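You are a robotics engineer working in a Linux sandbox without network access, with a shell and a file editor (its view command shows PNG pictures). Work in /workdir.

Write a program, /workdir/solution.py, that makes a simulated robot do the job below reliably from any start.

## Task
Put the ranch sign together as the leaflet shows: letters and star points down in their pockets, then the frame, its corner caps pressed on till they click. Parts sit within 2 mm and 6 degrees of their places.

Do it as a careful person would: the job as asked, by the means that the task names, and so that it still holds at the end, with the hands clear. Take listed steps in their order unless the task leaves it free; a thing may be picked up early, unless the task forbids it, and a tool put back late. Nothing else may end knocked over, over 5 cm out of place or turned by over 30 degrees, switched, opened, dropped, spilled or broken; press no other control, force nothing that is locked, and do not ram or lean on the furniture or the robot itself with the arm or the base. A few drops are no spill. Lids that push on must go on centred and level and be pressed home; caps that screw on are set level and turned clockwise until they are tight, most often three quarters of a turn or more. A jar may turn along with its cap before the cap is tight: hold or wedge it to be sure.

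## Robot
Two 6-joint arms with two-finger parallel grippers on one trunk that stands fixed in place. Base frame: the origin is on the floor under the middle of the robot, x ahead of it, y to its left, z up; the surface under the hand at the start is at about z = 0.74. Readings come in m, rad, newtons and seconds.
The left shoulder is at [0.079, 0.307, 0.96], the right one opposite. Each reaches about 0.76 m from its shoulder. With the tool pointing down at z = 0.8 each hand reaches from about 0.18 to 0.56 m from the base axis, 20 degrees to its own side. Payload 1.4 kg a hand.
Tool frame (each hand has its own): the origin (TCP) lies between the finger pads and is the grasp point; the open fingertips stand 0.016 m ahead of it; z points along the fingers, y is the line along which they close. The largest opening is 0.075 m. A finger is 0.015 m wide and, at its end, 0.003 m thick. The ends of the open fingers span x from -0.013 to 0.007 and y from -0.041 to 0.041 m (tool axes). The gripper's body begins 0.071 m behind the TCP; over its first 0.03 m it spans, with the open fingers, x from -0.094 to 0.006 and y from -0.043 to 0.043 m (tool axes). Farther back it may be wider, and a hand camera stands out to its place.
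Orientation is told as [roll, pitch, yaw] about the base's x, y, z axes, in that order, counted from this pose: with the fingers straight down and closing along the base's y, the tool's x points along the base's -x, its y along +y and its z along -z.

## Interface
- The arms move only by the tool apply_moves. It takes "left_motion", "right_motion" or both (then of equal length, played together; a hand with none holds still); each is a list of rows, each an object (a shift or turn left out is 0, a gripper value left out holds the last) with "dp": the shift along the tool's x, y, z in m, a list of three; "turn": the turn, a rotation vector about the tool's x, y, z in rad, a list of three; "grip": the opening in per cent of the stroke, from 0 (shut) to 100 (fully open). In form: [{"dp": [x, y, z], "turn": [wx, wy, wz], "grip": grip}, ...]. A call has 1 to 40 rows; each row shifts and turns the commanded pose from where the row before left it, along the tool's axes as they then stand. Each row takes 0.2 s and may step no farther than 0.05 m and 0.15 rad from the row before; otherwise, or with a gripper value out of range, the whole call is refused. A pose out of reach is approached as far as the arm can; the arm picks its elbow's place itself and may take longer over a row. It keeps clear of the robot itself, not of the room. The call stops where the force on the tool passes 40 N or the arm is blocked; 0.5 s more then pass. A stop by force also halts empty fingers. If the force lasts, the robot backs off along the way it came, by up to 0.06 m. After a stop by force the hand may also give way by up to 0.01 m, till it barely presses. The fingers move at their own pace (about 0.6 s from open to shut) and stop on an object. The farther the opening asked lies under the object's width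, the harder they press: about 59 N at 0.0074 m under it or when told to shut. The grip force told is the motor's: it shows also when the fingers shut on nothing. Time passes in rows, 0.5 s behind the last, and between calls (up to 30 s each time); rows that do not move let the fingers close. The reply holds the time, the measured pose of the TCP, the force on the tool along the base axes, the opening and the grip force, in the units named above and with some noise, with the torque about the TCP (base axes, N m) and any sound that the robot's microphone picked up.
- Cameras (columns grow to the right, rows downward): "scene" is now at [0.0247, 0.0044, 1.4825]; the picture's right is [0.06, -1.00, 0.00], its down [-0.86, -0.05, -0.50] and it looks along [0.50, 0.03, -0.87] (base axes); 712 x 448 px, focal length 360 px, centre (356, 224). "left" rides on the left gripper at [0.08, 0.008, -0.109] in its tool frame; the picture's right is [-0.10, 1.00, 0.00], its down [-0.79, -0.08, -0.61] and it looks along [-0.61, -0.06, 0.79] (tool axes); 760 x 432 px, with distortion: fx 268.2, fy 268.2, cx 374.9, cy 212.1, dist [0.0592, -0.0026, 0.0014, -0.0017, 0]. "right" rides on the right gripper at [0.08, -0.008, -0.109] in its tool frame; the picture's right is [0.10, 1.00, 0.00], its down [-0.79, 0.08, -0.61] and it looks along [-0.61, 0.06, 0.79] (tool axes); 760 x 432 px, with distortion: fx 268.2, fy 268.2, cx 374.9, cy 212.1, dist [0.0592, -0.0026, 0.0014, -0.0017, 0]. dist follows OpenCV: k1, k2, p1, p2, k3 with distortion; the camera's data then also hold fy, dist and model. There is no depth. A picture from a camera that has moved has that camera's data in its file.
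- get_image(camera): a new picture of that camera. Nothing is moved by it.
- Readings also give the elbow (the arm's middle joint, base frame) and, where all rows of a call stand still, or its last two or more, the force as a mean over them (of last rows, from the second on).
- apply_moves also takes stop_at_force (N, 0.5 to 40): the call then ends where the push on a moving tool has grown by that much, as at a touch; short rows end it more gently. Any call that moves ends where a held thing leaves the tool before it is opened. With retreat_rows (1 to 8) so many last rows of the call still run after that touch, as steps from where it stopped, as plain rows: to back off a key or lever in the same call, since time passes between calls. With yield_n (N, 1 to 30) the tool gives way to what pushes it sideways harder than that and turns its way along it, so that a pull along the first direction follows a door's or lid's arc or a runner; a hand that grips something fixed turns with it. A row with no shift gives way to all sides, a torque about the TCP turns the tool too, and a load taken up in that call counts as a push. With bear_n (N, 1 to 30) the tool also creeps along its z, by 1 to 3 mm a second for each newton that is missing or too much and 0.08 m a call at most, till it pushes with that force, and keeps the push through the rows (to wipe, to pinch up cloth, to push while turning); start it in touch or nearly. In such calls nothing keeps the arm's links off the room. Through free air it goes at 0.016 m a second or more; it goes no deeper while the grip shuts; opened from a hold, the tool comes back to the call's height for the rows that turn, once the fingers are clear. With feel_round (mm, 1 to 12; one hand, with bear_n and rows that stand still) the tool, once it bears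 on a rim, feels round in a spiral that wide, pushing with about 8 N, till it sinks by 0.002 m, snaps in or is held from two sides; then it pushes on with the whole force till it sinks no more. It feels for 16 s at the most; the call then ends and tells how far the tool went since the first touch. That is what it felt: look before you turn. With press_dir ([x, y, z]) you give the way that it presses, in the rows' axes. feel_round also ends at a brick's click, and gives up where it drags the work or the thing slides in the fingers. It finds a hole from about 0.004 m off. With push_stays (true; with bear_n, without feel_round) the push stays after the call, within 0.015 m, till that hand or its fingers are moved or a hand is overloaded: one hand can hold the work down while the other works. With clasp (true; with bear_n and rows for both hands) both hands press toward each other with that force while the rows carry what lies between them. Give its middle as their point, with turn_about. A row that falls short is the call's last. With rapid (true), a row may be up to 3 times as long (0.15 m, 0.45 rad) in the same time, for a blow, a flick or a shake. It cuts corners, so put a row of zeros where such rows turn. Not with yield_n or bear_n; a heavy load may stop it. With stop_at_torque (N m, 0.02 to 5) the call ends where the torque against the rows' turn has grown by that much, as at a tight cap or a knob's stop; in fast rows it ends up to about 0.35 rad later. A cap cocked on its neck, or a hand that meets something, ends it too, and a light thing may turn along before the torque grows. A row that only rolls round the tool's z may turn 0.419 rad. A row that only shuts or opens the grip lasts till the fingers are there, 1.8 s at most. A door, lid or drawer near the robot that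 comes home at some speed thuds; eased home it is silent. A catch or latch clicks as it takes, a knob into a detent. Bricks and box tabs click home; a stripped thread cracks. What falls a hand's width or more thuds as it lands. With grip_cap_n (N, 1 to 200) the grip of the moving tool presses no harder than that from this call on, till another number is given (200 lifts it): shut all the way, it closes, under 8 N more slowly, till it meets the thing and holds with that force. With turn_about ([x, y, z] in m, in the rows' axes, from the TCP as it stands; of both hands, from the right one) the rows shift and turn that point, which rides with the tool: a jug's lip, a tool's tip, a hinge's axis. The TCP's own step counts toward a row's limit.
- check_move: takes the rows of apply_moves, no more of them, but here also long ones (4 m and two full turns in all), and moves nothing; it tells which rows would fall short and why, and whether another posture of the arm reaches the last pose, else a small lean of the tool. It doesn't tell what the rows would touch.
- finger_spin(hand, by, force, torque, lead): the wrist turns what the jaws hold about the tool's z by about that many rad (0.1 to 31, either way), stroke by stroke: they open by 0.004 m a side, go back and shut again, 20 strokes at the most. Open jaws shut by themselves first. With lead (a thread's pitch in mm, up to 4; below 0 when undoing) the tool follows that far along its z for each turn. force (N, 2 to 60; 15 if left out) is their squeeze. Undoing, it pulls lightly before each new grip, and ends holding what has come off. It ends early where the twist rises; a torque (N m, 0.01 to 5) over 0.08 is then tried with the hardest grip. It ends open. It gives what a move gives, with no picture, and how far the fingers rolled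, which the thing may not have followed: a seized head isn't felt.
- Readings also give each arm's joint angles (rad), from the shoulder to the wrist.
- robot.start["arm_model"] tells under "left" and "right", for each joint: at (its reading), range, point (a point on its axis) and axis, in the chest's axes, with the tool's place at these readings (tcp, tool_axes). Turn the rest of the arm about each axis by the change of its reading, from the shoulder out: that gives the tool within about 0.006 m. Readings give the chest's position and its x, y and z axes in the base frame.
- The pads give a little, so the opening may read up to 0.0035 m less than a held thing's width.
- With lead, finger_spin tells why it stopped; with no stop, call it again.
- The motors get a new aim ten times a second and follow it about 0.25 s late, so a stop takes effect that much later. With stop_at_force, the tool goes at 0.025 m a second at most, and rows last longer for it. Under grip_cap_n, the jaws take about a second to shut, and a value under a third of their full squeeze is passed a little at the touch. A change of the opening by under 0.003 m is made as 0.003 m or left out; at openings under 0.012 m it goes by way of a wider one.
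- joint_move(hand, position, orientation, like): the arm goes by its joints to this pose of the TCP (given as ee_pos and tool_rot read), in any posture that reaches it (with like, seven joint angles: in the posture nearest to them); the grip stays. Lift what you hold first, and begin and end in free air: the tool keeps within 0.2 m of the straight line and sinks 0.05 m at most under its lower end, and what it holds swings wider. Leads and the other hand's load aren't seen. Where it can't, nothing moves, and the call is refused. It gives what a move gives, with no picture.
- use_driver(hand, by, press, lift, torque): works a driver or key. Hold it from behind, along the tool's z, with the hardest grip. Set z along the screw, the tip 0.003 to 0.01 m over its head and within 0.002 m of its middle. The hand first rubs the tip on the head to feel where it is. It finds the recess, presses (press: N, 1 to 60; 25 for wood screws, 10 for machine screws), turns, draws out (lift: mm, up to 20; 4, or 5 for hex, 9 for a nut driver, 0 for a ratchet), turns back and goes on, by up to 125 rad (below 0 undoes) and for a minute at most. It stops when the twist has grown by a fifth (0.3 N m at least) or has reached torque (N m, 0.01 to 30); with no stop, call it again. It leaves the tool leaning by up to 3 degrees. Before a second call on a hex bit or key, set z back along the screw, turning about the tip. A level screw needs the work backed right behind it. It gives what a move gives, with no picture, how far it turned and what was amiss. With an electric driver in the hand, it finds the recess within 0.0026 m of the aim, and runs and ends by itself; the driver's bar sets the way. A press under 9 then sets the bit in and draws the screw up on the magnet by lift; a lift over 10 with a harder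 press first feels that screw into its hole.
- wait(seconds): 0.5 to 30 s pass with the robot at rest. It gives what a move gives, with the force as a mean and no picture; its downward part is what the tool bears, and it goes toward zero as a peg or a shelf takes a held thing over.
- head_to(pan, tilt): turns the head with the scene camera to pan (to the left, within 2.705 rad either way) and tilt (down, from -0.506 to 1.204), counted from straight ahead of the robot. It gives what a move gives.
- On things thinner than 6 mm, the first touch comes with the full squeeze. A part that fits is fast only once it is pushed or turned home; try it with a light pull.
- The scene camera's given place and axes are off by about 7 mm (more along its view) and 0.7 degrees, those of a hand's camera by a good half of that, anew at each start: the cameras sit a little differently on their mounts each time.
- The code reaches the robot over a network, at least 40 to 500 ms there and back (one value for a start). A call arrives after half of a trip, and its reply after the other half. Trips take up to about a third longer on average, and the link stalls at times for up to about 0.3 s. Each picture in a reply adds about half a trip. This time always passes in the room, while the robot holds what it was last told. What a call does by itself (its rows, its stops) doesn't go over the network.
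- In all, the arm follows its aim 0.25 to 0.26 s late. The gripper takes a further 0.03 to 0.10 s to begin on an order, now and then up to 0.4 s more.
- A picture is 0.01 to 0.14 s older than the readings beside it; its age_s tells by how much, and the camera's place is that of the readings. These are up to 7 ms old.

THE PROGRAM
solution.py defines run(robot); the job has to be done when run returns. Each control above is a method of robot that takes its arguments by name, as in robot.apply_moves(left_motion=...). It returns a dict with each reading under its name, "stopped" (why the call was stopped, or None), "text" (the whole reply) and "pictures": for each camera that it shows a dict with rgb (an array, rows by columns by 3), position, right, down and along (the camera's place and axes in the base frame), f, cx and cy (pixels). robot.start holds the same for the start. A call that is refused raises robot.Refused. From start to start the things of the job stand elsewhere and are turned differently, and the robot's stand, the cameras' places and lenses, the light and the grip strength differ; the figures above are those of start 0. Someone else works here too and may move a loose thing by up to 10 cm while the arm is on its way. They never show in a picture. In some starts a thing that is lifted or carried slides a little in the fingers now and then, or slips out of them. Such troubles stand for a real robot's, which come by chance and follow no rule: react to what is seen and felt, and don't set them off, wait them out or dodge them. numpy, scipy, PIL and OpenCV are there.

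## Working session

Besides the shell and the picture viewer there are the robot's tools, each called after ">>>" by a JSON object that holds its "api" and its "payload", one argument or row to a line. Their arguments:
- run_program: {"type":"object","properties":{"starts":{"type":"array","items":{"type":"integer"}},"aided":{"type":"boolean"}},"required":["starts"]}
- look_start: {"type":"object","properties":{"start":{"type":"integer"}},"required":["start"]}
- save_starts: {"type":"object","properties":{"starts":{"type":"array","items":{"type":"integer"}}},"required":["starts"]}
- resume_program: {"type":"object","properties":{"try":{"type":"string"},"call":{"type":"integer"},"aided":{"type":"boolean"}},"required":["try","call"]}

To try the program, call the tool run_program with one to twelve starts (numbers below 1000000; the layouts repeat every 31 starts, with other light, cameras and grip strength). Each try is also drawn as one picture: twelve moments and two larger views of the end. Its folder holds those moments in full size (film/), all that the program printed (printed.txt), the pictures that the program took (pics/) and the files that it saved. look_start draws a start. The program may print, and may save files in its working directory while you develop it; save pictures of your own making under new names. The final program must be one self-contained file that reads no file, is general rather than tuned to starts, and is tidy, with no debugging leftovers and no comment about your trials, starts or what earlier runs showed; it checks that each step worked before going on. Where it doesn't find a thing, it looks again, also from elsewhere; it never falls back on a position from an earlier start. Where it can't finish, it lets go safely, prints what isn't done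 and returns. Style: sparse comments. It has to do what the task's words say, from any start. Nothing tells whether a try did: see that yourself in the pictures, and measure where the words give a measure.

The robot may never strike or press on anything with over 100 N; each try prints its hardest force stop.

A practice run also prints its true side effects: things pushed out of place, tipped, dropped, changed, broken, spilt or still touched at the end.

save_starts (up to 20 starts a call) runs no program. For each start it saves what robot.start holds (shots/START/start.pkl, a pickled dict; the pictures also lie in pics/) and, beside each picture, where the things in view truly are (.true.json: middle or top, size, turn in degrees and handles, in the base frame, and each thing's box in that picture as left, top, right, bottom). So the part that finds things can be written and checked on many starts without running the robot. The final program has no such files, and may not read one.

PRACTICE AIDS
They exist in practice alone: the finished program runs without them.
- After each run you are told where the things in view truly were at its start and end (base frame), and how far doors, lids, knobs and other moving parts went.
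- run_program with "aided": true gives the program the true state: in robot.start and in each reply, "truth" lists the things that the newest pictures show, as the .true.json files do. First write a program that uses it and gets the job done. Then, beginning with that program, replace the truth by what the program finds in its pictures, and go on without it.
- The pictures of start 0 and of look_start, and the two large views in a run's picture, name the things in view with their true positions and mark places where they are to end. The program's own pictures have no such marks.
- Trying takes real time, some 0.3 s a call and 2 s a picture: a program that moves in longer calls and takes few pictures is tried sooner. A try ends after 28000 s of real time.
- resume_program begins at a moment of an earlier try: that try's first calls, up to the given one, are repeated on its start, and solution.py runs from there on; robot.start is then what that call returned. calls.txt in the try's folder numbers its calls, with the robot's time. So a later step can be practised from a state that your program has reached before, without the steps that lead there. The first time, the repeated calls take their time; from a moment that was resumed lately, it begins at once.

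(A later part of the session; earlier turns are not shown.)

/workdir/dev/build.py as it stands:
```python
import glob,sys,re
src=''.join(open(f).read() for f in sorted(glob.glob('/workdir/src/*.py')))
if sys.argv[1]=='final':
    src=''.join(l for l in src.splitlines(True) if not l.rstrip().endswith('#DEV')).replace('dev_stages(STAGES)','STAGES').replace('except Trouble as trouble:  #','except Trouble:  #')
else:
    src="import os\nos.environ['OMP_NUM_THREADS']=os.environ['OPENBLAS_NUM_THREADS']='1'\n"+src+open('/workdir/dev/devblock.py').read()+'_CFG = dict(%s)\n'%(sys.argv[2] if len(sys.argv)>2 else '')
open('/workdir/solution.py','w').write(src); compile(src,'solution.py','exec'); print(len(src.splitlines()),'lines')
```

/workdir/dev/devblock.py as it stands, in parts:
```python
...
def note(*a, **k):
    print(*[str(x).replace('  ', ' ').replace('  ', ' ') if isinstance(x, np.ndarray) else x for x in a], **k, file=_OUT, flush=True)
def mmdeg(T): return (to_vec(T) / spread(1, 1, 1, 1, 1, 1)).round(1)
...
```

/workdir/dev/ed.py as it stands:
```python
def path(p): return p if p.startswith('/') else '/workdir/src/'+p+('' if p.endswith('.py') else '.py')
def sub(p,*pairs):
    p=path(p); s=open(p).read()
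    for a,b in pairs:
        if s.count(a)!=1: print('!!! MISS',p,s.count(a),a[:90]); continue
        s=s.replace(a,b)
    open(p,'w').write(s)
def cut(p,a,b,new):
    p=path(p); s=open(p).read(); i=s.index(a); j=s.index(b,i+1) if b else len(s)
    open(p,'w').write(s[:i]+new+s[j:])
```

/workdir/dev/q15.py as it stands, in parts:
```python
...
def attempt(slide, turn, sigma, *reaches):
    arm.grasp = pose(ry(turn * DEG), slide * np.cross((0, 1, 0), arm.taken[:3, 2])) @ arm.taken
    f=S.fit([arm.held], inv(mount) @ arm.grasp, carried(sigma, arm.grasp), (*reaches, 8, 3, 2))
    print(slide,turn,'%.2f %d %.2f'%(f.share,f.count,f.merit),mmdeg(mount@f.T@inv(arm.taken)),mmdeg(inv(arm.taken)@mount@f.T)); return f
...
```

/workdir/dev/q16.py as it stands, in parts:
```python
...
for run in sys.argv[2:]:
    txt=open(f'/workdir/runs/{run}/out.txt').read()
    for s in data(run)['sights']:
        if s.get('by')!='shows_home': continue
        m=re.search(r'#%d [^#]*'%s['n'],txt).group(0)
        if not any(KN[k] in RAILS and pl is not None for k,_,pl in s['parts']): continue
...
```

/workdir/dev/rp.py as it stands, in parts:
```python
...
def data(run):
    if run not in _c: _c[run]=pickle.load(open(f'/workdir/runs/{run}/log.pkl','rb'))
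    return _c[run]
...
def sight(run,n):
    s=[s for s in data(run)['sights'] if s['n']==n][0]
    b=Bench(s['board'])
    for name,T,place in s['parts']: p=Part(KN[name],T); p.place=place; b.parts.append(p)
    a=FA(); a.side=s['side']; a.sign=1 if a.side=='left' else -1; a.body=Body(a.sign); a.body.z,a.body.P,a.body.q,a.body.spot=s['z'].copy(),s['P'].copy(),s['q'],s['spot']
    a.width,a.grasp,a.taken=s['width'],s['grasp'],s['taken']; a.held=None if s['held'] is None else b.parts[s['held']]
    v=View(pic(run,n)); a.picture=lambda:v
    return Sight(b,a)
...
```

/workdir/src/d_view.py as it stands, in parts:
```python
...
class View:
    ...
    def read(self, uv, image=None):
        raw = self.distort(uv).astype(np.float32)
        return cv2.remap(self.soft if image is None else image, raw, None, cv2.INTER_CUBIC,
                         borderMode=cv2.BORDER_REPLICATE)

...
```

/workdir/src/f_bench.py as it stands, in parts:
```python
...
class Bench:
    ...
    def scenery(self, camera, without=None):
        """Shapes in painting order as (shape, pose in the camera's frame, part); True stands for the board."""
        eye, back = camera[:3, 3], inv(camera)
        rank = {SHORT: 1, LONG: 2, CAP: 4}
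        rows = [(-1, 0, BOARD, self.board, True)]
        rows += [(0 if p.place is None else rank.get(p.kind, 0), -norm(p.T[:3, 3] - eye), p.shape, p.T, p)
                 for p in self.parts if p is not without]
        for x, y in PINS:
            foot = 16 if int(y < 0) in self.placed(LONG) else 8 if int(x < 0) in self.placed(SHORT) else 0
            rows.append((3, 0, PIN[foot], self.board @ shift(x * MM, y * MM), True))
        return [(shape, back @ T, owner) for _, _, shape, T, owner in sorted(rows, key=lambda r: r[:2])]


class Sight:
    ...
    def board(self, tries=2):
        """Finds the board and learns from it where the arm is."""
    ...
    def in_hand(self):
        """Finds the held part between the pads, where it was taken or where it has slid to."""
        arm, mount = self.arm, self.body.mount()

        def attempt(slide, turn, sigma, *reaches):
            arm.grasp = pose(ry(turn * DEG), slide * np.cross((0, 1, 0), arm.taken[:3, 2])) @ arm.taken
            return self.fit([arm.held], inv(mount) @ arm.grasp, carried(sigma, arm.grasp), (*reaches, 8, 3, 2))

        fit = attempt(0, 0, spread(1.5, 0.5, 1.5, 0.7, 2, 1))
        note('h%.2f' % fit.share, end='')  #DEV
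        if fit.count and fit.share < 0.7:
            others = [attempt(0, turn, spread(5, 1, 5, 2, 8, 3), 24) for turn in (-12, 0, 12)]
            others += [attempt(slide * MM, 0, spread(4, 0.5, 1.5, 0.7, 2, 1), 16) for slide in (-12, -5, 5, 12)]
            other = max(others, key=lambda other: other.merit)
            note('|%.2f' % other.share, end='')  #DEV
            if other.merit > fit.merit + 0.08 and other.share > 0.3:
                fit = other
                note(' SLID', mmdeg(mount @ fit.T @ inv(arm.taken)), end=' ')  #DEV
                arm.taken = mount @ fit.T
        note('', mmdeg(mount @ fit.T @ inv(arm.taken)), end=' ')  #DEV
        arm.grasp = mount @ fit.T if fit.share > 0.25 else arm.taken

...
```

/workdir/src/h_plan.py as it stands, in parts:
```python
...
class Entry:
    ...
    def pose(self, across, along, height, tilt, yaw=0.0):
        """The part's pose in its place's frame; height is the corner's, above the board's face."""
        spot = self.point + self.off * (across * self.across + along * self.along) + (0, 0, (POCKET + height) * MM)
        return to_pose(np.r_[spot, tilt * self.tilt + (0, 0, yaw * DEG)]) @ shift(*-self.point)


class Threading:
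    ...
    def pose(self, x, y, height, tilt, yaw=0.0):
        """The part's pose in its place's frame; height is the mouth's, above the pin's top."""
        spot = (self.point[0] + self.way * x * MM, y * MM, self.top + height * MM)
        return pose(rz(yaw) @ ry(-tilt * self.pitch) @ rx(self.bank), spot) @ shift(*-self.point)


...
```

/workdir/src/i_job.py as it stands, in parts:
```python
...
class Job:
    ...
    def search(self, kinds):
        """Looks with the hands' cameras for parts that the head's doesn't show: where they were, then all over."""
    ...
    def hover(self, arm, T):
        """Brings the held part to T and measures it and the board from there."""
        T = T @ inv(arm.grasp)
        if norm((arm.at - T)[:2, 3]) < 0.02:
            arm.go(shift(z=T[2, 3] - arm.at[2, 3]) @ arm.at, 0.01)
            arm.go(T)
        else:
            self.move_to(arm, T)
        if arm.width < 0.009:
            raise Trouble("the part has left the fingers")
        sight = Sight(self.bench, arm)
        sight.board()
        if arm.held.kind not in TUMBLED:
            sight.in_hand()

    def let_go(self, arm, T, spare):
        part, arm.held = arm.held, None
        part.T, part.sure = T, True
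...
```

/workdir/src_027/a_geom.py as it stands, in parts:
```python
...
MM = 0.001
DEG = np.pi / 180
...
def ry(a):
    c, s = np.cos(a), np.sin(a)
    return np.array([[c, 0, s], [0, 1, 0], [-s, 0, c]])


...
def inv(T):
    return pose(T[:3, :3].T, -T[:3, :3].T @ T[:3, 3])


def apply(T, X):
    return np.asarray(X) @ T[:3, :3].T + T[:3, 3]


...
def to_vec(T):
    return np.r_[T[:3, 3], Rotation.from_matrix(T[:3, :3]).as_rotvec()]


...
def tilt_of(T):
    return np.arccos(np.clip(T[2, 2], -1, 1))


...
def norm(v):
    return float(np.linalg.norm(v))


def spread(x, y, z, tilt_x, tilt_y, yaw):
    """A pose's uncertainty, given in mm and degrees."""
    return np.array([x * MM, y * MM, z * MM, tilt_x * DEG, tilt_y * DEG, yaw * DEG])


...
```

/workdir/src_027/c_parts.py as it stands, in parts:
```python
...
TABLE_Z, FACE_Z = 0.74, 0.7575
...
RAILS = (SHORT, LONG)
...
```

```bash
cd /workdir/dev; cat > e1.py <<'EOF'
from ed import *
sub('f_bench',
("""        rows += [(0 if p.place is None else rank.get(p.kind, 0), -norm(p.T[:3, 3] - eye), p.shape, p.T, p)
                 for p in self.parts if p is not without]
""","""        rows += [(4 * (p.T[2, 3] > FACE_Z + 0.003) if p.place is None else rank.get(p.kind, 0),
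                  -norm(p.T[:3, 3] - eye), p.shape, p.T, p) for p in self.parts if p is not without]
"""))
cut('f_bench',"        fit = attempt(0, 0, spread(1.5, 0.5, 1.5, 0.7, 2, 1))",None,'''        def moved(fit):
            return norm(to_vec(mount @ fit.T @ inv(arm.taken)) / spread(4, 4, 4, 8, 8, 8))

        fit = attempt(0, 0, spread(1.5, 0.5, 1.5, 0.7, 2, 1))
        note('h%.2f' % fit.share, end='')  #DEV
        if fit.count and (fit.share < 0.7 or moved(fit) > 0.8):
            fits = [fit] + [attempt(0, turn, spread(5, 1, 5, 2, 8, 3), 24) for turn in (-12, 0, 12)]
            fits += [attempt(slide * MM, 0, spread(4, 0.5, 1.5, 0.7, 2, 1), 16) for slide in (-12, -5, 5, 12)]
            fit = max(fits, key=lambda fit: fit.merit - 0.08 * min(moved(fit), 1) - 0.01 * (fit is not fits[0]))
            note('|%.2f' % fit.share, end='')  #DEV
        note(' SLID' * (moved(fit) > 1), mmdeg(mount @ fit.T @ inv(arm.taken)), end=' ')  #DEV
        arm.grasp = mount @ fit.T if fit.share > 0.25 else arm.taken
        if fit.share > 0.3 and moved(fit) > 1:
            arm.taken = arm.grasp

    def rise(self, part):
        """How far the part's highest corner stands above its place, and the pose in which it shows."""
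        kind, camera, home, place = part.kind, self.body.camera(), part.T, part.place

        def height(fit):
            return apply(inv(home) @ camera @ fit.T, np.insert(kind.outline, 2, 0, 1))[:, 2].max()

        tilts = np.minimum(0.003 / np.abs(kind.outline).max(0)[::-1], 0.07)
        fit = self.fit([part], inv(camera) @ home, np.r_[0.0004, 0.0004, 0.003, tilts, 0.0004 / kind.radius], (8, 3, 2))
        bar = fit.merit + 0.1
        for up, pitch in ((8, 0), (17, 0), (8, 3), (8, -3)) if kind in RAILS else ():
            part.T, part.place = home @ pose(ry(pitch * DEG), (0, 0, up * MM)), None
            perched = self.fit([part], inv(camera) @ part.T, spread(5, 3, 3, 2, 1, 1.5), (20, 8, 3, 2))
            if perched.merit > bar and height(perched) > 0.006 and tilt_of(camera @ perched.T) < 0.12:
                fit, bar = perched, perched.merit
        part.T, part.place = home, place
        note('s%.2f/%d rise %.1f' % (fit.share, fit.count, height(fit) * 1e3), end=' ')  #DEV
        return (height(fit), camera @ fit.T) if fit.share > (0.35 if kind in RAILS else 0.52) else (np.inf, home)
''')
sub('i_job',("""        sight.board()
        home = []
        for part in parts:
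            rise, part.shown = sight.rise(part)
            if rise < (0.003 if part.kind in RAILS else 0.0023):
""","""        found, home = sight.board(), []
        for part in parts:
            rise, part.shown = sight.rise(part)
            if found and rise < (0.003 if part.kind in RAILS else 0.0023):
"""))
EOF
PYTHONPATH=. python e1.py
cat > q18.py <<'EOF'
from rp import *
import re
# replay all in-hand fits with the present code and show those that differ from the logged ones
for run in sys.argv[1:]:
    txt=open(f'/workdir/runs/{run}/out.txt').read()
    for s in data(run)['sights']:
        if s.get('by')!='hover' or s['held'] is None: continue
        m=re.search(r'#%d [^#]*'%s['n'],txt).group(0)
        h=re.search(r'h(\d\.\d\d)(\|\d\.\d\d)?( SLID)? +\[([^\]]*)\]',m)
        if not h: continue
        old=np.array([float(x) for x in h.group(4).split()])
        if float(h.group(1))>=.7 and norm(old/(4,4,4,8,8,8))<.7: continue
        S=sight(run,s['n']); S.board(); t=S.arm.taken; S.in_hand(); new=mmdeg(S.arm.grasp@inv(t))
        if norm(new-old)>1.5: print(run,s['n'],S.arm.held.kind.name,h.group(0),'->',new, re.sub(r'\s+',' ',txt[txt.index(m):][:len(m)+10])[-60:])
EOF
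(python q18.py $(cd ../runs; ls -d 029_* 021_*) > /tmp/a.txt &  python q18.py $(cd ../runs; ls -d 026_* 027_*) > /tmp/b.txt; wait) 2>&1 | tail; cat /tmp/a.txt /tmp/b.txt; grep -c "b0\.[0-3].*s0\." ../runs/02[1679]*/out.txt | tr '\n' ' '
```

```text
021_start62 193 star point h0.36|0.31 [-1.4 -0.1 3.2 0.8 -0.9 0.9] -> [ 3.3 -0.3 -7.3 -1.   4.2  3.5] 0.1 -0.5 0.1 0. ] 472 star point left lean 0 to 3 #199 b0.78
021_start62 256 star point h0.47|0.48 [-0.7 0.4 1. 0.6 0. 0.4] -> [-0.4  0.6  0.7  2.  -0.9  1.4]  0.6 0. 0.4] end [ 0.8 1.9 1.8 0.3 -0.5 0.1] HOME #260 b0.83
021_start62 378 cap h0.60|0.70 [-3.2 -0.5 -1. 0.2 1.2 -0.4] -> [-8.6 -0.2  8.   0.3 -1.7 -0.4] .7 -9.3) (0.8 0.2 -4.4) (1.2 0.8 -2.4) FAIL try 0 #388 b0.58
021_start62 419 cap h0.69 [-1.3 0. 1.2 -0.1 -0.1 0.1] -> [-0.3  0.  -1.  -0.1  1.1  0.2] 7.0) HOME LEFT True 1015 cap right lean 0 to None #427 b0.90
021_start69 166 star point h0.27|0.37 [ 1.7 -0. 1.9 0.5 -1.9 -0.5] -> [ 0.2  0.3  4.8  2.5 -1.5 -0.6] 5 -1.9 -0.5] end [-0.4 1.9 -2.1 0.4 0.1 0.1] HOME #170 b0.77
021_start69 230 star point h0.53|0.59 [-1.7 0.1 3.1 0.4 -0.6 0. ] -> [-2.5  0.4  4.5  0.7 -0.8  0. ] 0.4 -0. 0.3 0. ] 503 star point left lean 28 to 2 #236 b0.81
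021_start74 241 short rail h0.56|0.57 [-0.8 0.4 -0.6 -0.4 -3.3 -0.4] -> [-1.3  0.2  0.9 -0.   0.2  0.2] .1 1.2 -22.5) end [ 1.1 2. 1.6 -0.1 0.3 0.5] HOME #248 b0.69
021_start74 361 long rail h0.63|0.63 [-2. 0. -0. -0.1 0.5 0.3] -> [-4.4  0.  -0.1  0.3  0.4  0.3] 2.0 0.7 -16.4) end [-2. 0.9 -1.4 0. 0.6 0.1] HOME #368 b0.63
021_start81 116 star point h0.37|0.38 [-1.1 0.1 2.3 0.4 -1.3 -0.2] -> [-2.3  0.1  4.6 -0.2 -2.2 -0.5] 4 -1.3 -0.2] end [ 1. -3.1 -1. -0.5 0.2 0.3] HOME #120 b0.75
021_start81 153 star point h0.42|0.49 [-2.6 -0.1 3.9 -0.8 -0.8 -0.6] -> [-3.4 -0.2  5.2 -1.3 -1.1 -1. ] 91, True)] 356 EXAMINE star point [ 0.302 -0.022] #161 b0.80
021_start81 183 star point h0.38|0.41 [-2.3 0.1 2.4 -0.2 -0.7 -0.7] -> [-3.6  0.2  4.3  0.1  0.1 -0.6]  -0.7 -0.7] end [-0.9 2.4 -0.4 0.6 0.4 -0.3] HOME #187 b0.80
021_start81 279 star point h0.40|0.44 [-1.4 -0.1 2.2 -0.7 0.5 -1.1] -> [-2.5 -0.1  3.6 -1.7  0.8 -2.2] -0.2 -0.3 -0.1] 624 star point right lean 28 to 4 #284 b0.79
021_start90 270 long rail h0.56|0.51 [ 0.8 0.2 -0.3 -0.5 0. 0.5] -> [-14.1   0.1  -0.3  -0.3   0.3   0.4]  -13.9) end [ 0.7 0.1 3.5 0. -0.4 0.1] FAIL try 0 #281 b0.69
021_start90 281 long rail h0.50|0.50 [ 0.1 0.2 -0.2 -0.2 -4.4 -0. ] -> [-13.1   0.2  -1.3  -0.2  -4.1  -0.1]  -0.0) (-0.8 -2.1 -0.3) (-2.9 2.1 3.4) FAIL try 0 #291 b0.68
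021_start90 291 long rail h0.48|0.47 [-0.9 0.3 -0. -0.2 -3.7 0. ] -> [-13.3   0.2  -0.9  -0.2  -3.7  -0. ] -3.9 2.2 2.4) FAIL TROUBLE the part doesn't go in #300 b0.67
021_start90 300 long rail h0.26|0.28 [ 1.2 0.3 1.4 -0. -1.7 -0.6] -> [-13.7   0.3   0.   -0.   -3.3  -0.1] .78, True)] 705 EXAMINE long rail [ 0.253 -0.009] #308 b0.57
021_start90 317 long rail h0.50|0.52 [ 0.8 0.3 -0.3 -0.1 0.5 0.4] -> [-13.9   0.2   2.4  -0.5   0.5   0.5]  0.7 -13.3) end [-0.6 0.4 3.4 0.3 -0.1 -0.1] HOME #326 b0.55
021_start90 422 cap h0.58|0.67 [-0.1 0.4 0. -0.3 -0.1 -0. ] -> [-1.1  0.5  1.1 -1.1 -0.  -0.3]  TRUTH z0.783 tilt 0 987 cap right lean 0 to None #430 b0.72
029_start100 113 long rail h0.30|0.36 [ 3.4 -0. -3. 0.7 -0.4 -0.2] -> [-4.2  0.3  0.9  2.6 -0.  -1.2] 1.3 2.4 2.0) end [-1.4 5. 16.6 12.9 0.9 0.2] HOME #129 b0.65
026_start32 189 star point h0.50|0.53 [-3.6 0.4 4.6 0.1 0.6 -0.4] -> [-4.4  0.4  6.  -0.2  0.6 -0.5] .3 -0.7 0.2 0.1] 375 star point left lean 10 to 1 #196 b0.86
026_start36 338 long rail h0.26|0.36 [ 1.8 0.1 -0.9 0.3 0.3 0.2] -> [-5.1  0.1  3.   0.6  0.5  0.1]  20.2 -22.6) end [-1.2 21.8 -8.6 8.7 1. 0.1] HOME #351 b0.52
026_start39 284 long rail h0.65 [ 2.1 -0.1 -1.3 0.1 4.1 0.3] -> [-2.3 -0.2 -0.4 -0.2  4.   0.4] .1 1.2 -17.9) end [-2.2 1.5 -3.1 0. 0.6 0.1] HOME #294 b0.60
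026_start40 239 star point h0.58|0.58 [-2. 0.2 1.2 -0. 0.8 -1.1] -> [-2.   0.4  1.2 -0.5  0.7 -2.9] .4 0.7 -0.5 0. ] 490 star point left lean 10 to 2 #246 b0.65
026_start40 393 cap h0.51|0.60 [-0.6 0.4 -1. -0.2 -0.2 -0.1] -> [ 3.2  0.4 -3.1 -0.3 -6.7 -0.6] 7 -9.0) HOME LEFT True 811 cap right lean 35 to 0 #403 b0.82
026_start41 167 star point h0.47|0.49 [-0.4 0.5 1.5 -0.5 -1.2 -0.9] -> [-1.1  0.5  2.8 -0.8 -1.  -1. ] -1.2 -0.9] end [ 1.2 -1.7 -0.1 -0.5 0.1 0.2] HOME #172 b0.81
026_start45 22 R h0.20|0.22 [0.6 0.6 4.4 0.9 1.6 1.8] -> [  1.   -0.4   4.1   1.7 -14.6   1.8] 6 1.8] end [-15.1 2.1 15. 0.3 3.5 0.4] FAIL try 2 #26 b0.78/
026_start45 158 star point h0.53|0.59 [-0.3 0.7 0.1 0.6 1.1 -0.8] -> [ 0.5  0.3 -0.8  0.1  0.3  0.2]  1.1 -0.8] end [-0.8 -0.1 -0.5 0.1 -0.1 0.1] HOME #163 b0.77
026_start45 317 long rail h0.48|0.47 [ 0.6 -0.3 -1.1 0.1 0.4 -0.1] -> [  2.3  -0.3  -5.9   0.9 -12.4   0.2]  1.3 -18.1) end [-1.4 1.9 -3.1 -0.2 0.6 0.2] HOME #328 b0.58
026_start45 362 cap h0.55|0.64 [ 0.4 0.2 -1.2 0.1 0.5 0. ] -> [-0.5  0.6 -1.   1.4  3.4 -0. ] n -15 to 2 (resync [ 8.4 -3.5 -1.2 0.5 0.4 0.7] ) #375 b0.99
026_start45 436 cap h0.66 [-0.9 0.4 -1.3 -0.4 0.7 0.5] -> [-0.6  0.2 -3.1 -1.2  4.9  2.3] (-2.4 0.4 -5.9) HOME LEFT True real 1217 cpu 44 clock 917.9 
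027_start46 354 cap h0.69|0.78 [ 1.8 0. -0.6 -0.1 0.2 0. ] -> [ 2.7 -0.1 -0.7 -0.5 -2.8  0.5] .2 -7.0) HOME LEFT True 742 cap right lean 0 to 2 #364 b0.71
027_start47 414 cap h0.66|0.80 [-0.9 0.3 -0.3 -0.2 -1.6 0. ] -> [-1.5  0.4  1.3 -0.2 -2.9 -0.3] ue TRUTH z0.783 tilt 0 789 cap right lean 20 to 2 #424 b0.00
027_start51 280 short rail h0.68|0.72 [ 0.1 0. -1.4 -0.5 -1.3 -0.9] -> [ 0.4 -0.  -2.1 -1.6 -2.8 -1.2] (1.2 1.0 -22.6) end [1.2 2. 1.5 0.1 0.2 0.5] HOME #290 b0.66
027_start52 393 cap h0.40|0.52 SLID [ 0.3 -0.3 2.2 0.3 -7.7 0. ] -> [ 0.2  0.1 -1.2 -0.5  0.5  0.4]  LEFT True 767 cap right lean 28 to 2 (via 21 0 ) #405 b0.00
027_start52 474 cap h0.52|0.63 SLID [ 1.3 0.1 -3. 0.7 -2.8 0.2] -> [-1.2 -0.  -0.9  0.1  1.1  0. ]  LEFT True TRUTH z0.783 tilt 0 real 1161 cpu 46 clock 923.8 
027_start53 173 star point h0.47|0.50 [-0.2 0.1 3.4 0.5 -2. -1.5] -> [-1.  -0.1  4.8  0.4 -2.1 -1.2] 0.5 -2. -1.5] end [-0.4 0.1 1.2 0.3 0.3 0.3] HOME #178 b0.70
027_start53 204 star point h0.67|0.74 [ 0.9 -0.4 0.2 0.1 1. 0.6] -> [ 0.5 -0.   1.4  1.4 -2.2  1.8] .1 -0.2 -0.1 0.4] 420 star point left lean 0 to 1 #211 b0.68
027_start53 262 star point h0.41|0.45 [-1.6 0.6 3.2 0.4 0.6 -1.1] -> [-2.1  0.8  4.1  1.3 -0.  -0.6] 4 -0.1 0.4 -0.1] 546 star point left lean 10 to 2 #269 b0.72
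027_start53 317 short rail h0.45|0.54 [ 1.6 0.2 -3. -0.7 -0.4 -0.9] -> [ 5.6  1.1 -7.5  2.  -9.4 -0.1]  -18.0) end [-0.2 2.1 5.7 0.4 0.4 0.4] FAIL try 0 #327 b0.60
027_start53 460 cap h0.46|0.51 [-1.4 0.1 -1.2 -0.1 -0.2 -0. ] -> [ 0.  -0.1 -2.7  0.7 -2.1  0.5] -9.6) HOME LEFT True 985 cap left lean 46 to None #471 b0.00
027_start53 523 cap h0.45|0.70 SLID [ 3.9 -0.1 -5.3 0.1 1. 0.5] -> [ 6.4  0.3 -5.4  0.1 -7.2  0.3] LEFT True TRUTH z0.783 tilt 0 real 1387 cpu 59 clock 1137.0 
027_start54 310 long rail h0.45|0.59 SLID [-20.8 -0.1 -3.7 -0.8 -2.8 -0.2] -> [-18.3  -0.   -3.4   0.   -2.9  -0.2] 3 0.4 -15.9) end [ 1.3 1.1 0.2 -0.3 0.2 0.3] HOME #326 b0.57
../runs/021_start62/out.txt:0 ../runs/021_start64/out.txt:0 ../runs/021_start69/out.txt:0 ../runs/021_start74/out.txt:0 ../runs/021_start81/out.txt:0 ../runs/021_start90/out.txt:0 ../runs/026_start32/out.txt:0 ../runs/026_start36/out.txt:1 ../runs/026_start39/out.txt:0 ../runs/026_start40/out.txt:0 ../runs/026_start41/out.txt:0 ../runs/026_start45/out.txt:0 ../runs/027_start46/out.txt:0 ../runs/027_start47/out.txt:0 ../runs/027_start51/out.txt:1 ../runs/027_start52/out.txt:1 ../runs/027_start53/out.txt:0 ../runs/027_start54/out.txt:0 ../runs/029_start100/out.txt:2 ../runs/029_start104/out.txt:0 ../runs/029_start112/out.txt:0 ../runs/029_start119/out.txt:0 ../runs/029_start122/out.txt:0 ../runs/029_start93/out.txt:0 ../runs/029_start98/out.txt:0 ../runs/029_start99/out.txt:0 
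```

```bash
cd /workdir/dev; cat > e1.py <<'EOF'
from ed import *
cut('f_bench',"        def moved(fit):","    def rise(self, part):",'''        def moved(fit):
            return norm(to_vec(mount @ fit.T @ inv(arm.taken)) / spread(4, 4, 4, 8, 8, 8))

        def lead(other):
            likely = arm.held.kind in RAILS and moved(other) < moved(fit) + 0.5
            return other.merit - fit.merit - (0.02 if likely else 0.08)

        fit = attempt(0, 0, spread(1.5, 0.5, 1.5, 0.7, 2, 1))
        note('h%.2f' % fit.share, end='')  #DEV
        if fit.count and fit.share < 0.7:
            others = [attempt(0, turn, spread(5, 1, 5, 2, 8, 3), 24) for turn in (-12, 0, 12)]
            others += [attempt(slide * MM, 0, spread(4, 0.5, 1.5, 0.7, 2, 1), 16) for slide in (-12, -5, 5, 12)]
            other = max(others, key=lead)
            note('|%.2f' % other.share, end='')  #DEV
            if lead(other) > 0 and other.share > 0.3:
                fit = other
                note(' SLID', mmdeg(mount @ fit.T @ inv(arm.taken)), end=' ')  #DEV
                arm.taken = mount @ fit.T
        note('', mmdeg(mount @ fit.T @ inv(arm.taken)), end=' ')  #DEV
        arm.grasp = mount @ fit.T if fit.share > 0.25 else arm.taken

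''')
EOF
PYTHONPATH=. python e1.py; sed -i "s/        if float(h.group(1))>=.7 and norm(old\/(4,4,4,8,8,8))<.7: continue/        if float(h.group(1))>=.7 or KN[s['parts'][s['held']][0]] not in RAILS: continue/" q18.py
(python q18.py $(cd ../runs; ls -d 029_* 021_*) > /tmp/a.txt &  python q18.py $(cd ../runs; ls -d 026_* 027_*) > /tmp/b.txt; wait) 2>&1 | tail; cat /tmp/a.txt /tmp/b.txt; grep "b0\.[0-3][^#]*s0\." ../runs/027*/out.txt | cut -c1-200
```

```text
021_start74 241 short rail h0.56|0.57 [-0.8 0.4 -0.6 -0.4 -3.3 -0.4] -> [-1.3  0.2  0.9 -0.   0.2  0.2] .1 1.2 -22.5) end [ 1.1 2. 1.6 -0.1 0.3 0.5] HOME #248 b0.69
021_start74 361 long rail h0.63|0.63 [-2. 0. -0. -0.1 0.5 0.3] -> [-4.4  0.  -0.1  0.3  0.4  0.3] 2.0 0.7 -16.4) end [-2. 0.9 -1.4 0. 0.6 0.1] HOME #368 b0.63
021_start90 270 long rail h0.56|0.51 [ 0.8 0.2 -0.3 -0.5 0. 0.5] -> [-14.1   0.1  -0.3  -0.3   0.3   0.4]  -13.9) end [ 0.7 0.1 3.5 0. -0.4 0.1] FAIL try 0 #281 b0.69
021_start90 281 long rail h0.50|0.50 [ 0.1 0.2 -0.2 -0.2 -4.4 -0. ] -> [-13.1   0.2  -1.3  -0.2  -4.1  -0.1]  -0.0) (-0.8 -2.1 -0.3) (-2.9 2.1 3.4) FAIL try 0 #291 b0.68
021_start90 291 long rail h0.48|0.47 [-0.9 0.3 -0. -0.2 -3.7 0. ] -> [-13.3   0.2  -0.9  -0.2  -3.7  -0. ] -3.9 2.2 2.4) FAIL TROUBLE the part doesn't go in #300 b0.67
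021_start90 300 long rail h0.26|0.28 [ 1.2 0.3 1.4 -0. -1.7 -0.6] -> [-13.7   0.3   0.   -0.   -3.3  -0.1] .78, True)] 705 EXAMINE long rail [ 0.253 -0.009] #308 b0.57
021_start90 317 long rail h0.50|0.52 [ 0.8 0.3 -0.3 -0.1 0.5 0.4] -> [-13.9   0.2   2.4  -0.5   0.5   0.5]  0.7 -13.3) end [-0.6 0.4 3.4 0.3 -0.1 -0.1] HOME #326 b0.55
029_start100 113 long rail h0.30|0.36 [ 3.4 -0. -3. 0.7 -0.4 -0.2] -> [-4.2  0.3  0.9  2.6 -0.  -1.2] 1.3 2.4 2.0) end [-1.4 5. 16.6 12.9 0.9 0.2] HOME #129 b0.65
026_start36 338 long rail h0.26|0.36 [ 1.8 0.1 -0.9 0.3 0.3 0.2] -> [-5.1  0.1  3.   0.6  0.5  0.1]  20.2 -22.6) end [-1.2 21.8 -8.6 8.7 1. 0.1] HOME #351 b0.52
026_start39 284 long rail h0.65 [ 2.1 -0.1 -1.3 0.1 4.1 0.3] -> [-2.3 -0.2 -0.4 -0.2  4.   0.4] .1 1.2 -17.9) end [-2.2 1.5 -3.1 0. 0.6 0.1] HOME #294 b0.60
027_start51 280 short rail h0.68|0.72 [ 0.1 0. -1.4 -0.5 -1.3 -0.9] -> [ 0.4 -0.  -2.1 -1.6 -2.8 -1.2] (1.2 1.0 -22.6) end [1.2 2. 1.5 0.1 0.2 0.5] HOME #290 b0.66
027_start54 310 long rail h0.45|0.59 SLID [-20.8 -0.1 -3.7 -0.8 -2.8 -0.2] -> [-18.3  -0.   -3.4   0.   -2.9  -0.2] 3 0.4 -15.9) end [ 1.3 1.1 0.2 -0.3 0.2 0.3] HOME #326 b0.57
../runs/027_start51/out.txt:#366 b0.35/658 d2.2 s0.56/618 rise 8.3 inspected long rail 0 1
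../runs/027_start52/out.txt:#316 b0.36/363 d0.0 s0.54/512 rise 6.1 inspected long rail 0 1
```

```bash
cd /workdir/dev; python build.py dev "stages=[2,3]"; cat sm.py
```

```text
2295 lines
import sys,re,glob
for run in sorted(glob.glob('/workdir/runs/'+sys.argv[1])):
    s=open(run+'/out.txt').read(); print('==',run[14:])
    s=re.sub(r'\[[^\]]*\]|\([-\d. ]+\)','',s)
    s=re.sub(r'#\d+ |\b[bph][01]\.\d\d[/|]?[\d.]* |\bd\d+\.\d |miss |end |w-[\d.]+|down |-> |lean |\(via[^)]*\)|HEARD snap|calibrated \w+ \d|TRUTH |tilt 0\b','',s)
    s=re.sub(r'\n\s+(try|LEFT)',r' \1',s); s=re.sub(r'\n\s*(s\d)',r' \1',s); s=re.sub(r'\n\s*\n',' ',s); s=re.sub(r'\n ',' ',s); s=re.sub(' +',' ',s)
    s=re.sub(r's(\d\.\d\d)/\d+ off ',r's\1/',s).replace('star point','st').replace(' rail','').replace('left','L').replace('right','R').replace('to None','relay').replace('try ','t').replace('True','T').replace('False','F')
    print(s[:int(sys.argv[2]) if len(sys.argv)>2 else 6000])
```

>>> {"api": "run_program", "payload": {
  "starts": [100,131,162,129,144],
  "aided": true
}}

```text
start 100: the program ran to its end; ended at 314 s after 123 calls; force stops 0; side effects: none; picture: runs/030_start100/film.png
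truly, at the start (base frame, m): wooden r letter middle [0.413, -0.292, 0.749], turned 48.0 degrees; wooden a letter middle [0.439, -0.409, 0.749], turned 34.0 degrees; wooden n letter middle [0.361, -0.05, 0.749], turned -119.0 degrees; wooden c letter middle [0.357, 0.044, 0.749], turned -167.0 degrees; wooden h letter middle [0.688, -0.403, 0.749], turned 134.0 degrees; star point middle [0.765, -0.179, 0.751], turned -49.0 degrees; star point middle [0.617, -0.119, 0.751], turned -107.0 degrees; star point middle [0.558, -0.291, 0.751], turned -22.0 degrees; star point middle [0.482, -0.139, 0.751], turned -11.0 degrees; star point middle [0.421, -0.18, 0.751], turned -130.0 degrees; short frame rail middle [0.595, 0.332, 0.748], turned -4.0 degrees; long frame rail middle [0.582, 0.448, 0.748], turned -3.0 degrees; short frame rail middle [0.488, 0.4, 0.748], turned 1.0 degrees; long frame rail middle [0.675, 0.596, 0.748], turned -40.0 degrees; corner cap middle [0.627, -0.354, 0.748], turned -20.0 degrees; corner cap middle [0.641, -0.205, 0.748], turned 15.0 degrees
truly, at the end (base frame, m): wooden r letter middle [0.413, -0.292, 0.749], turned 48.0 degrees; wooden a letter middle [0.439, -0.409, 0.749], turned 34.0 degrees; wooden n letter middle [0.361, -0.05, 0.749], turned -119.0 degrees; wooden c letter middle [0.357, 0.044, 0.749], turned -167.0 degrees; wooden h letter middle [0.688, -0.403, 0.749], turned 134.0 degrees; star point middle [0.765, -0.179, 0.751], turned -49.0 degrees; star point middle [0.617, -0.119, 0.751], turned -107.0 degrees; star point middle [0.558, -0.291, 0.751], turned -22.0 degrees; star point middle [0.482, -0.139, 0.751], turned -11.0 degrees; star point middle [0.421, -0.18, 0.751], turned -130.0 degrees; short frame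 rail middle [0.535, 0.249, 0.766], turned 0.0 degrees; long frame rail middle [0.432, 0.099, 0.766], turned -90.0 degrees; short frame rail middle [0.536, -0.05, 0.766], turned 0.0 degrees; long frame rail middle [0.639, 0.099, 0.766], turned -90.0 degrees; corner cap middle [0.627, -0.354, 0.748], turned -20.0 degrees; corner cap middle [0.641, -0.205, 0.748], turned 15.0 degrees

start 131: the program ran to its end; ended at 450 s after 199 calls; force stops 0; side effects: none; picture: runs/030_start131/film.png
truly, at the start (base frame, m): wooden r letter middle [0.413, -0.292, 0.749], turned 48.0 degrees; wooden a letter middle [0.439, -0.409, 0.749], turned 34.0 degrees; wooden n letter middle [0.361, -0.05, 0.749], turned -119.0 degrees; wooden c letter middle [0.357, 0.044, 0.749], turned -167.0 degrees; wooden h letter middle [0.688, -0.403, 0.749], turned 134.0 degrees; star point middle [0.765, -0.179, 0.751], turned -49.0 degrees; star point middle [0.617, -0.119, 0.751], turned -107.0 degrees; star point middle [0.558, -0.291, 0.751], turned -22.0 degrees; star point middle [0.482, -0.139, 0.751], turned -11.0 degrees; star point middle [0.421, -0.18, 0.751], turned -130.0 degrees; short frame rail middle [0.595, 0.332, 0.748], turned -4.0 degrees; long frame rail middle [0.582, 0.448, 0.748], turned -3.0 degrees; short frame rail middle [0.488, 0.4, 0.748], turned 1.0 degrees; long frame rail middle [0.675, 0.596, 0.748], turned -40.0 degrees; corner cap middle [0.627, -0.354, 0.748], turned -20.0 degrees; corner cap middle [0.641, -0.205, 0.748], turned 15.0 degrees
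truly, at the end (base frame, m): wooden r letter middle [0.413, -0.292, 0.749], turned 48.0 degrees; wooden a letter middle [0.439, -0.409, 0.749], turned 34.0 degrees; wooden n letter middle [0.361, -0.05, 0.749], turned -119.0 degrees; wooden c letter middle [0.357, 0.044, 0.749], turned -167.0 degrees; wooden h letter middle [0.688, -0.403, 0.749], turned 134.0 degrees; star point middle [0.765, -0.179, 0.751], turned -49.0 degrees; star point middle [0.617, -0.119, 0.751], turned -107.0 degrees; star point middle [0.558, -0.291, 0.751], turned -22.0 degrees; star point middle [0.482, -0.139, 0.751], turned -11.0 degrees; star point middle [0.421, -0.18, 0.751], turned -130.0 degrees; short frame rail middle [0.535, 0.248, 0.766], turned -180.0 degrees; long frame rail middle [0.432, 0.099, 0.766], turned -90.0 degrees; short frame rail middle [0.536, -0.05, 0.766], turned 0.0 degrees; long frame rail middle [0.639, 0.099, 0.766], turned -90.0 degrees; corner cap middle [0.627, -0.354, 0.748], turned -20.0 degrees; corner cap middle [0.641, -0.205, 0.748], turned 15.0 degrees

start 162: the program ran to its end; ended at 358 s after 153 calls; force stops 0; side effects: none; picture: runs/030_start162/film.png
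truly, at the start (base frame, m): wooden r letter middle [0.413, -0.292, 0.749], turned 48.0 degrees; wooden a letter middle [0.439, -0.409, 0.749], turned 34.0 degrees; wooden n letter middle [0.361, -0.05, 0.749], turned -119.0 degrees; wooden c letter middle [0.357, 0.044, 0.749], turned -167.0 degrees; wooden h letter middle [0.688, -0.403, 0.749], turned 134.0 degrees; star point middle [0.765, -0.179, 0.751], turned -49.0 degrees; star point middle [0.617, -0.119, 0.751], turned -107.0 degrees; star point middle [0.558, -0.291, 0.751], turned -22.0 degrees; star point middle [0.482, -0.139, 0.751], turned -11.0 degrees; star point middle [0.421, -0.18, 0.751], turned -130.0 degrees; short frame rail middle [0.595, 0.332, 0.748], turned -4.0 degrees; long frame rail middle [0.582, 0.448, 0.748], turned -3.0 degrees; short frame rail middle [0.488, 0.4, 0.748], turned 1.0 degrees; long frame rail middle [0.675, 0.596, 0.748], turned -40.0 degrees; corner cap middle [0.627, -0.354, 0.748], turned -20.0 degrees; corner cap middle [0.641, -0.205, 0.748], turned 15.0 degrees
truly, at the end (base frame, m): wooden r letter middle [0.413, -0.292, 0.749], turned 48.0 degrees; wooden a letter middle [0.439, -0.409, 0.749], turned 34.0 degrees; wooden n letter middle [0.357, -0.08, 0.749], turned -111.0 degrees; wooden c letter middle [0.357, 0.044, 0.749], turned -167.0 degrees; wooden h letter middle [0.688, -0.403, 0.749], turned 134.0 degrees; star point middle [0.765, -0.179, 0.751], turned -49.0 degrees; star point middle [0.617, -0.119, 0.751], turned -107.0 degrees; star point middle [0.558, -0.291, 0.751], turned -22.0 degrees; star point middle [0.482, -0.139, 0.751], turned -11.0 degrees; star point middle [0.421, -0.18, 0.751], turned -130.0 degrees; short frame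 rail middle [0.536, 0.249, 0.766], turned 0.0 degrees; long frame rail middle [0.432, 0.099, 0.766], turned -90.0 degrees; short frame rail middle [0.536, -0.05, 0.766], turned 0.0 degrees; long frame rail middle [0.639, 0.099, 0.766], turned -90.0 degrees; corner cap middle [0.627, -0.354, 0.748], turned -20.0 degrees; corner cap middle [0.641, -0.205, 0.748], turned 15.0 degrees

start 129: the program ran to its end; ended at 266 s after 122 calls; force stops 0; side effects: none; picture: runs/030_start129/film.png
truly, at the start (base frame, m): wooden r letter middle [0.386, -0.212, 0.749], turned -158.0 degrees; wooden a letter middle [0.476, -0.068, 0.749], turned -81.0 degrees; wooden n letter middle [0.35, -0.11, 0.749], turned -165.0 degrees; wooden c letter middle [0.306, -0.027, 0.749], turned 82.0 degrees; wooden h letter middle [0.383, -0.343, 0.749], turned -89.0 degrees; star point middle [0.447, -0.188, 0.751], turned -20.0 degrees; star point middle [0.526, -0.2, 0.751], turned 61.0 degrees; star point middle [0.485, -0.394, 0.751], turned -66.0 degrees; star point middle [0.306, -0.265, 0.751], turned 103.0 degrees; star point middle [0.552, -0.082, 0.751], turned 154.0 degrees; short frame rail middle [0.409, 0.371, 0.748], turned 168.0 degrees; long frame rail middle [0.59, 0.517, 0.748], turned 2.0 degrees; short frame rail middle [0.496, 0.464, 0.748], turned 1.0 degrees; long frame rail middle [0.641, 0.625, 0.748], turned -2.0 degrees; corner cap middle [0.602, -0.195, 0.748], turned 109.0 degrees; corner cap middle [0.785, -0.182, 0.748], turned 14.0 degrees
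truly, at the end (base frame, m): wooden r letter middle [0.386, -0.212, 0.749], turned -158.0 degrees; wooden a letter middle [0.476, -0.068, 0.749], turned -81.0 degrees; wooden n letter middle [0.35, -0.11, 0.749], turned -165.0 degrees; wooden c letter middle [0.306, -0.027, 0.749], turned 82.0 degrees; wooden h letter middle [0.383, -0.343, 0.749], turned -89.0 degrees; star point middle [0.447, -0.188, 0.751], turned -20.0 degrees; star point middle [0.526, -0.2, 0.751], turned 61.0 degrees; star point middle [0.485, -0.394, 0.751], turned -66.0 degrees; star point middle [0.306, -0.265, 0.751], turned 103.0 degrees; star point middle [0.552, -0.082, 0.751], turned 154.0 degrees; short frame rail middle [0.486, 0.299, 0.766], turned -180.0 degrees; long frame rail middle [0.383, 0.15, 0.766], turned -90.0 degrees; short frame rail middle [0.486, 0.001, 0.766], turned 0.0 degrees; long frame rail middle [0.589, 0.15, 0.766], turned -90.0 degrees; corner cap middle [0.602, -0.195, 0.748], turned 109.0 degrees; corner cap middle [0.785, -0.182, 0.748], turned 14.0 degrees

start 144: the program ran to its end; ended at 237 s after 108 calls; force stops 0; side effects: none; picture: runs/030_start144/film.png
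truly, at the start (base frame, m): wooden r letter middle [0.327, -0.141, 0.749], turned 166.0 degrees; wooden a letter middle [0.346, -0.313, 0.749], turned 53.0 degrees; wooden n letter middle [0.305, 0.046, 0.749], turned -142.0 degrees; wooden c letter middle [0.348, -0.067, 0.749], turned 3.0 degrees; wooden h letter middle [0.324, -0.231, 0.749], turned -122.0 degrees; star point middle [0.522, -0.317, 0.751], turned 83.0 degrees; star point middle [0.461, -0.233, 0.751], turned 145.0 degrees; star point middle [0.68, -0.155, 0.751], turned -154.0 degrees; star point middle [0.72, -0.304, 0.751], turned -62.0 degrees; star point middle [0.415, -0.085, 0.751], turned -168.0 degrees; short frame rail middle [0.413, 0.394, 0.748], turned -176.0 degrees; long frame rail middle [0.484, 0.5, 0.748], turned 4.0 degrees; short frame rail middle [0.513, 0.443, 0.748], turned -2.0 degrees; long frame rail middle [0.572, 0.61, 0.748], turned 158.0 degrees; corner cap middle [0.516, -0.109, 0.748], turned 5.0 degrees; corner cap middle [0.659, 0.111, 0.748], turned 70.0 degrees
truly, at the end (base frame, m): wooden r letter middle [0.327, -0.141, 0.749], turned 166.0 degrees; wooden a letter middle [0.346, -0.313, 0.749], turned 53.0 degrees; wooden n letter middle [0.305, 0.046, 0.749], turned -142.0 degrees; wooden c letter middle [0.348, -0.067, 0.749], turned 3.0 degrees; wooden h letter middle [0.324, -0.231, 0.749], turned -122.0 degrees; star point middle [0.522, -0.317, 0.751], turned 83.0 degrees; star point middle [0.461, -0.233, 0.751], turned 145.0 degrees; star point middle [0.68, -0.155, 0.751], turned -154.0 degrees; star point middle [0.72, -0.304, 0.751], turned -62.0 degrees; star point middle [0.415, -0.085, 0.751], turned -168.0 degrees; short frame rail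 middle [0.486, 0.299, 0.766], turned 180.0 degrees; long frame rail middle [0.383, 0.15, 0.766], turned -90.0 degrees; short frame rail middle [0.486, 0.0, 0.766], turned 0.0 degrees; long frame rail middle [0.589, 0.15, 0.766], turned 90.0 degrees; corner cap middle [0.516, -0.109, 0.748], turned 5.0 degrees; corner cap middle [0.659, 0.111, 0.748], turned 70.0 degrees
```

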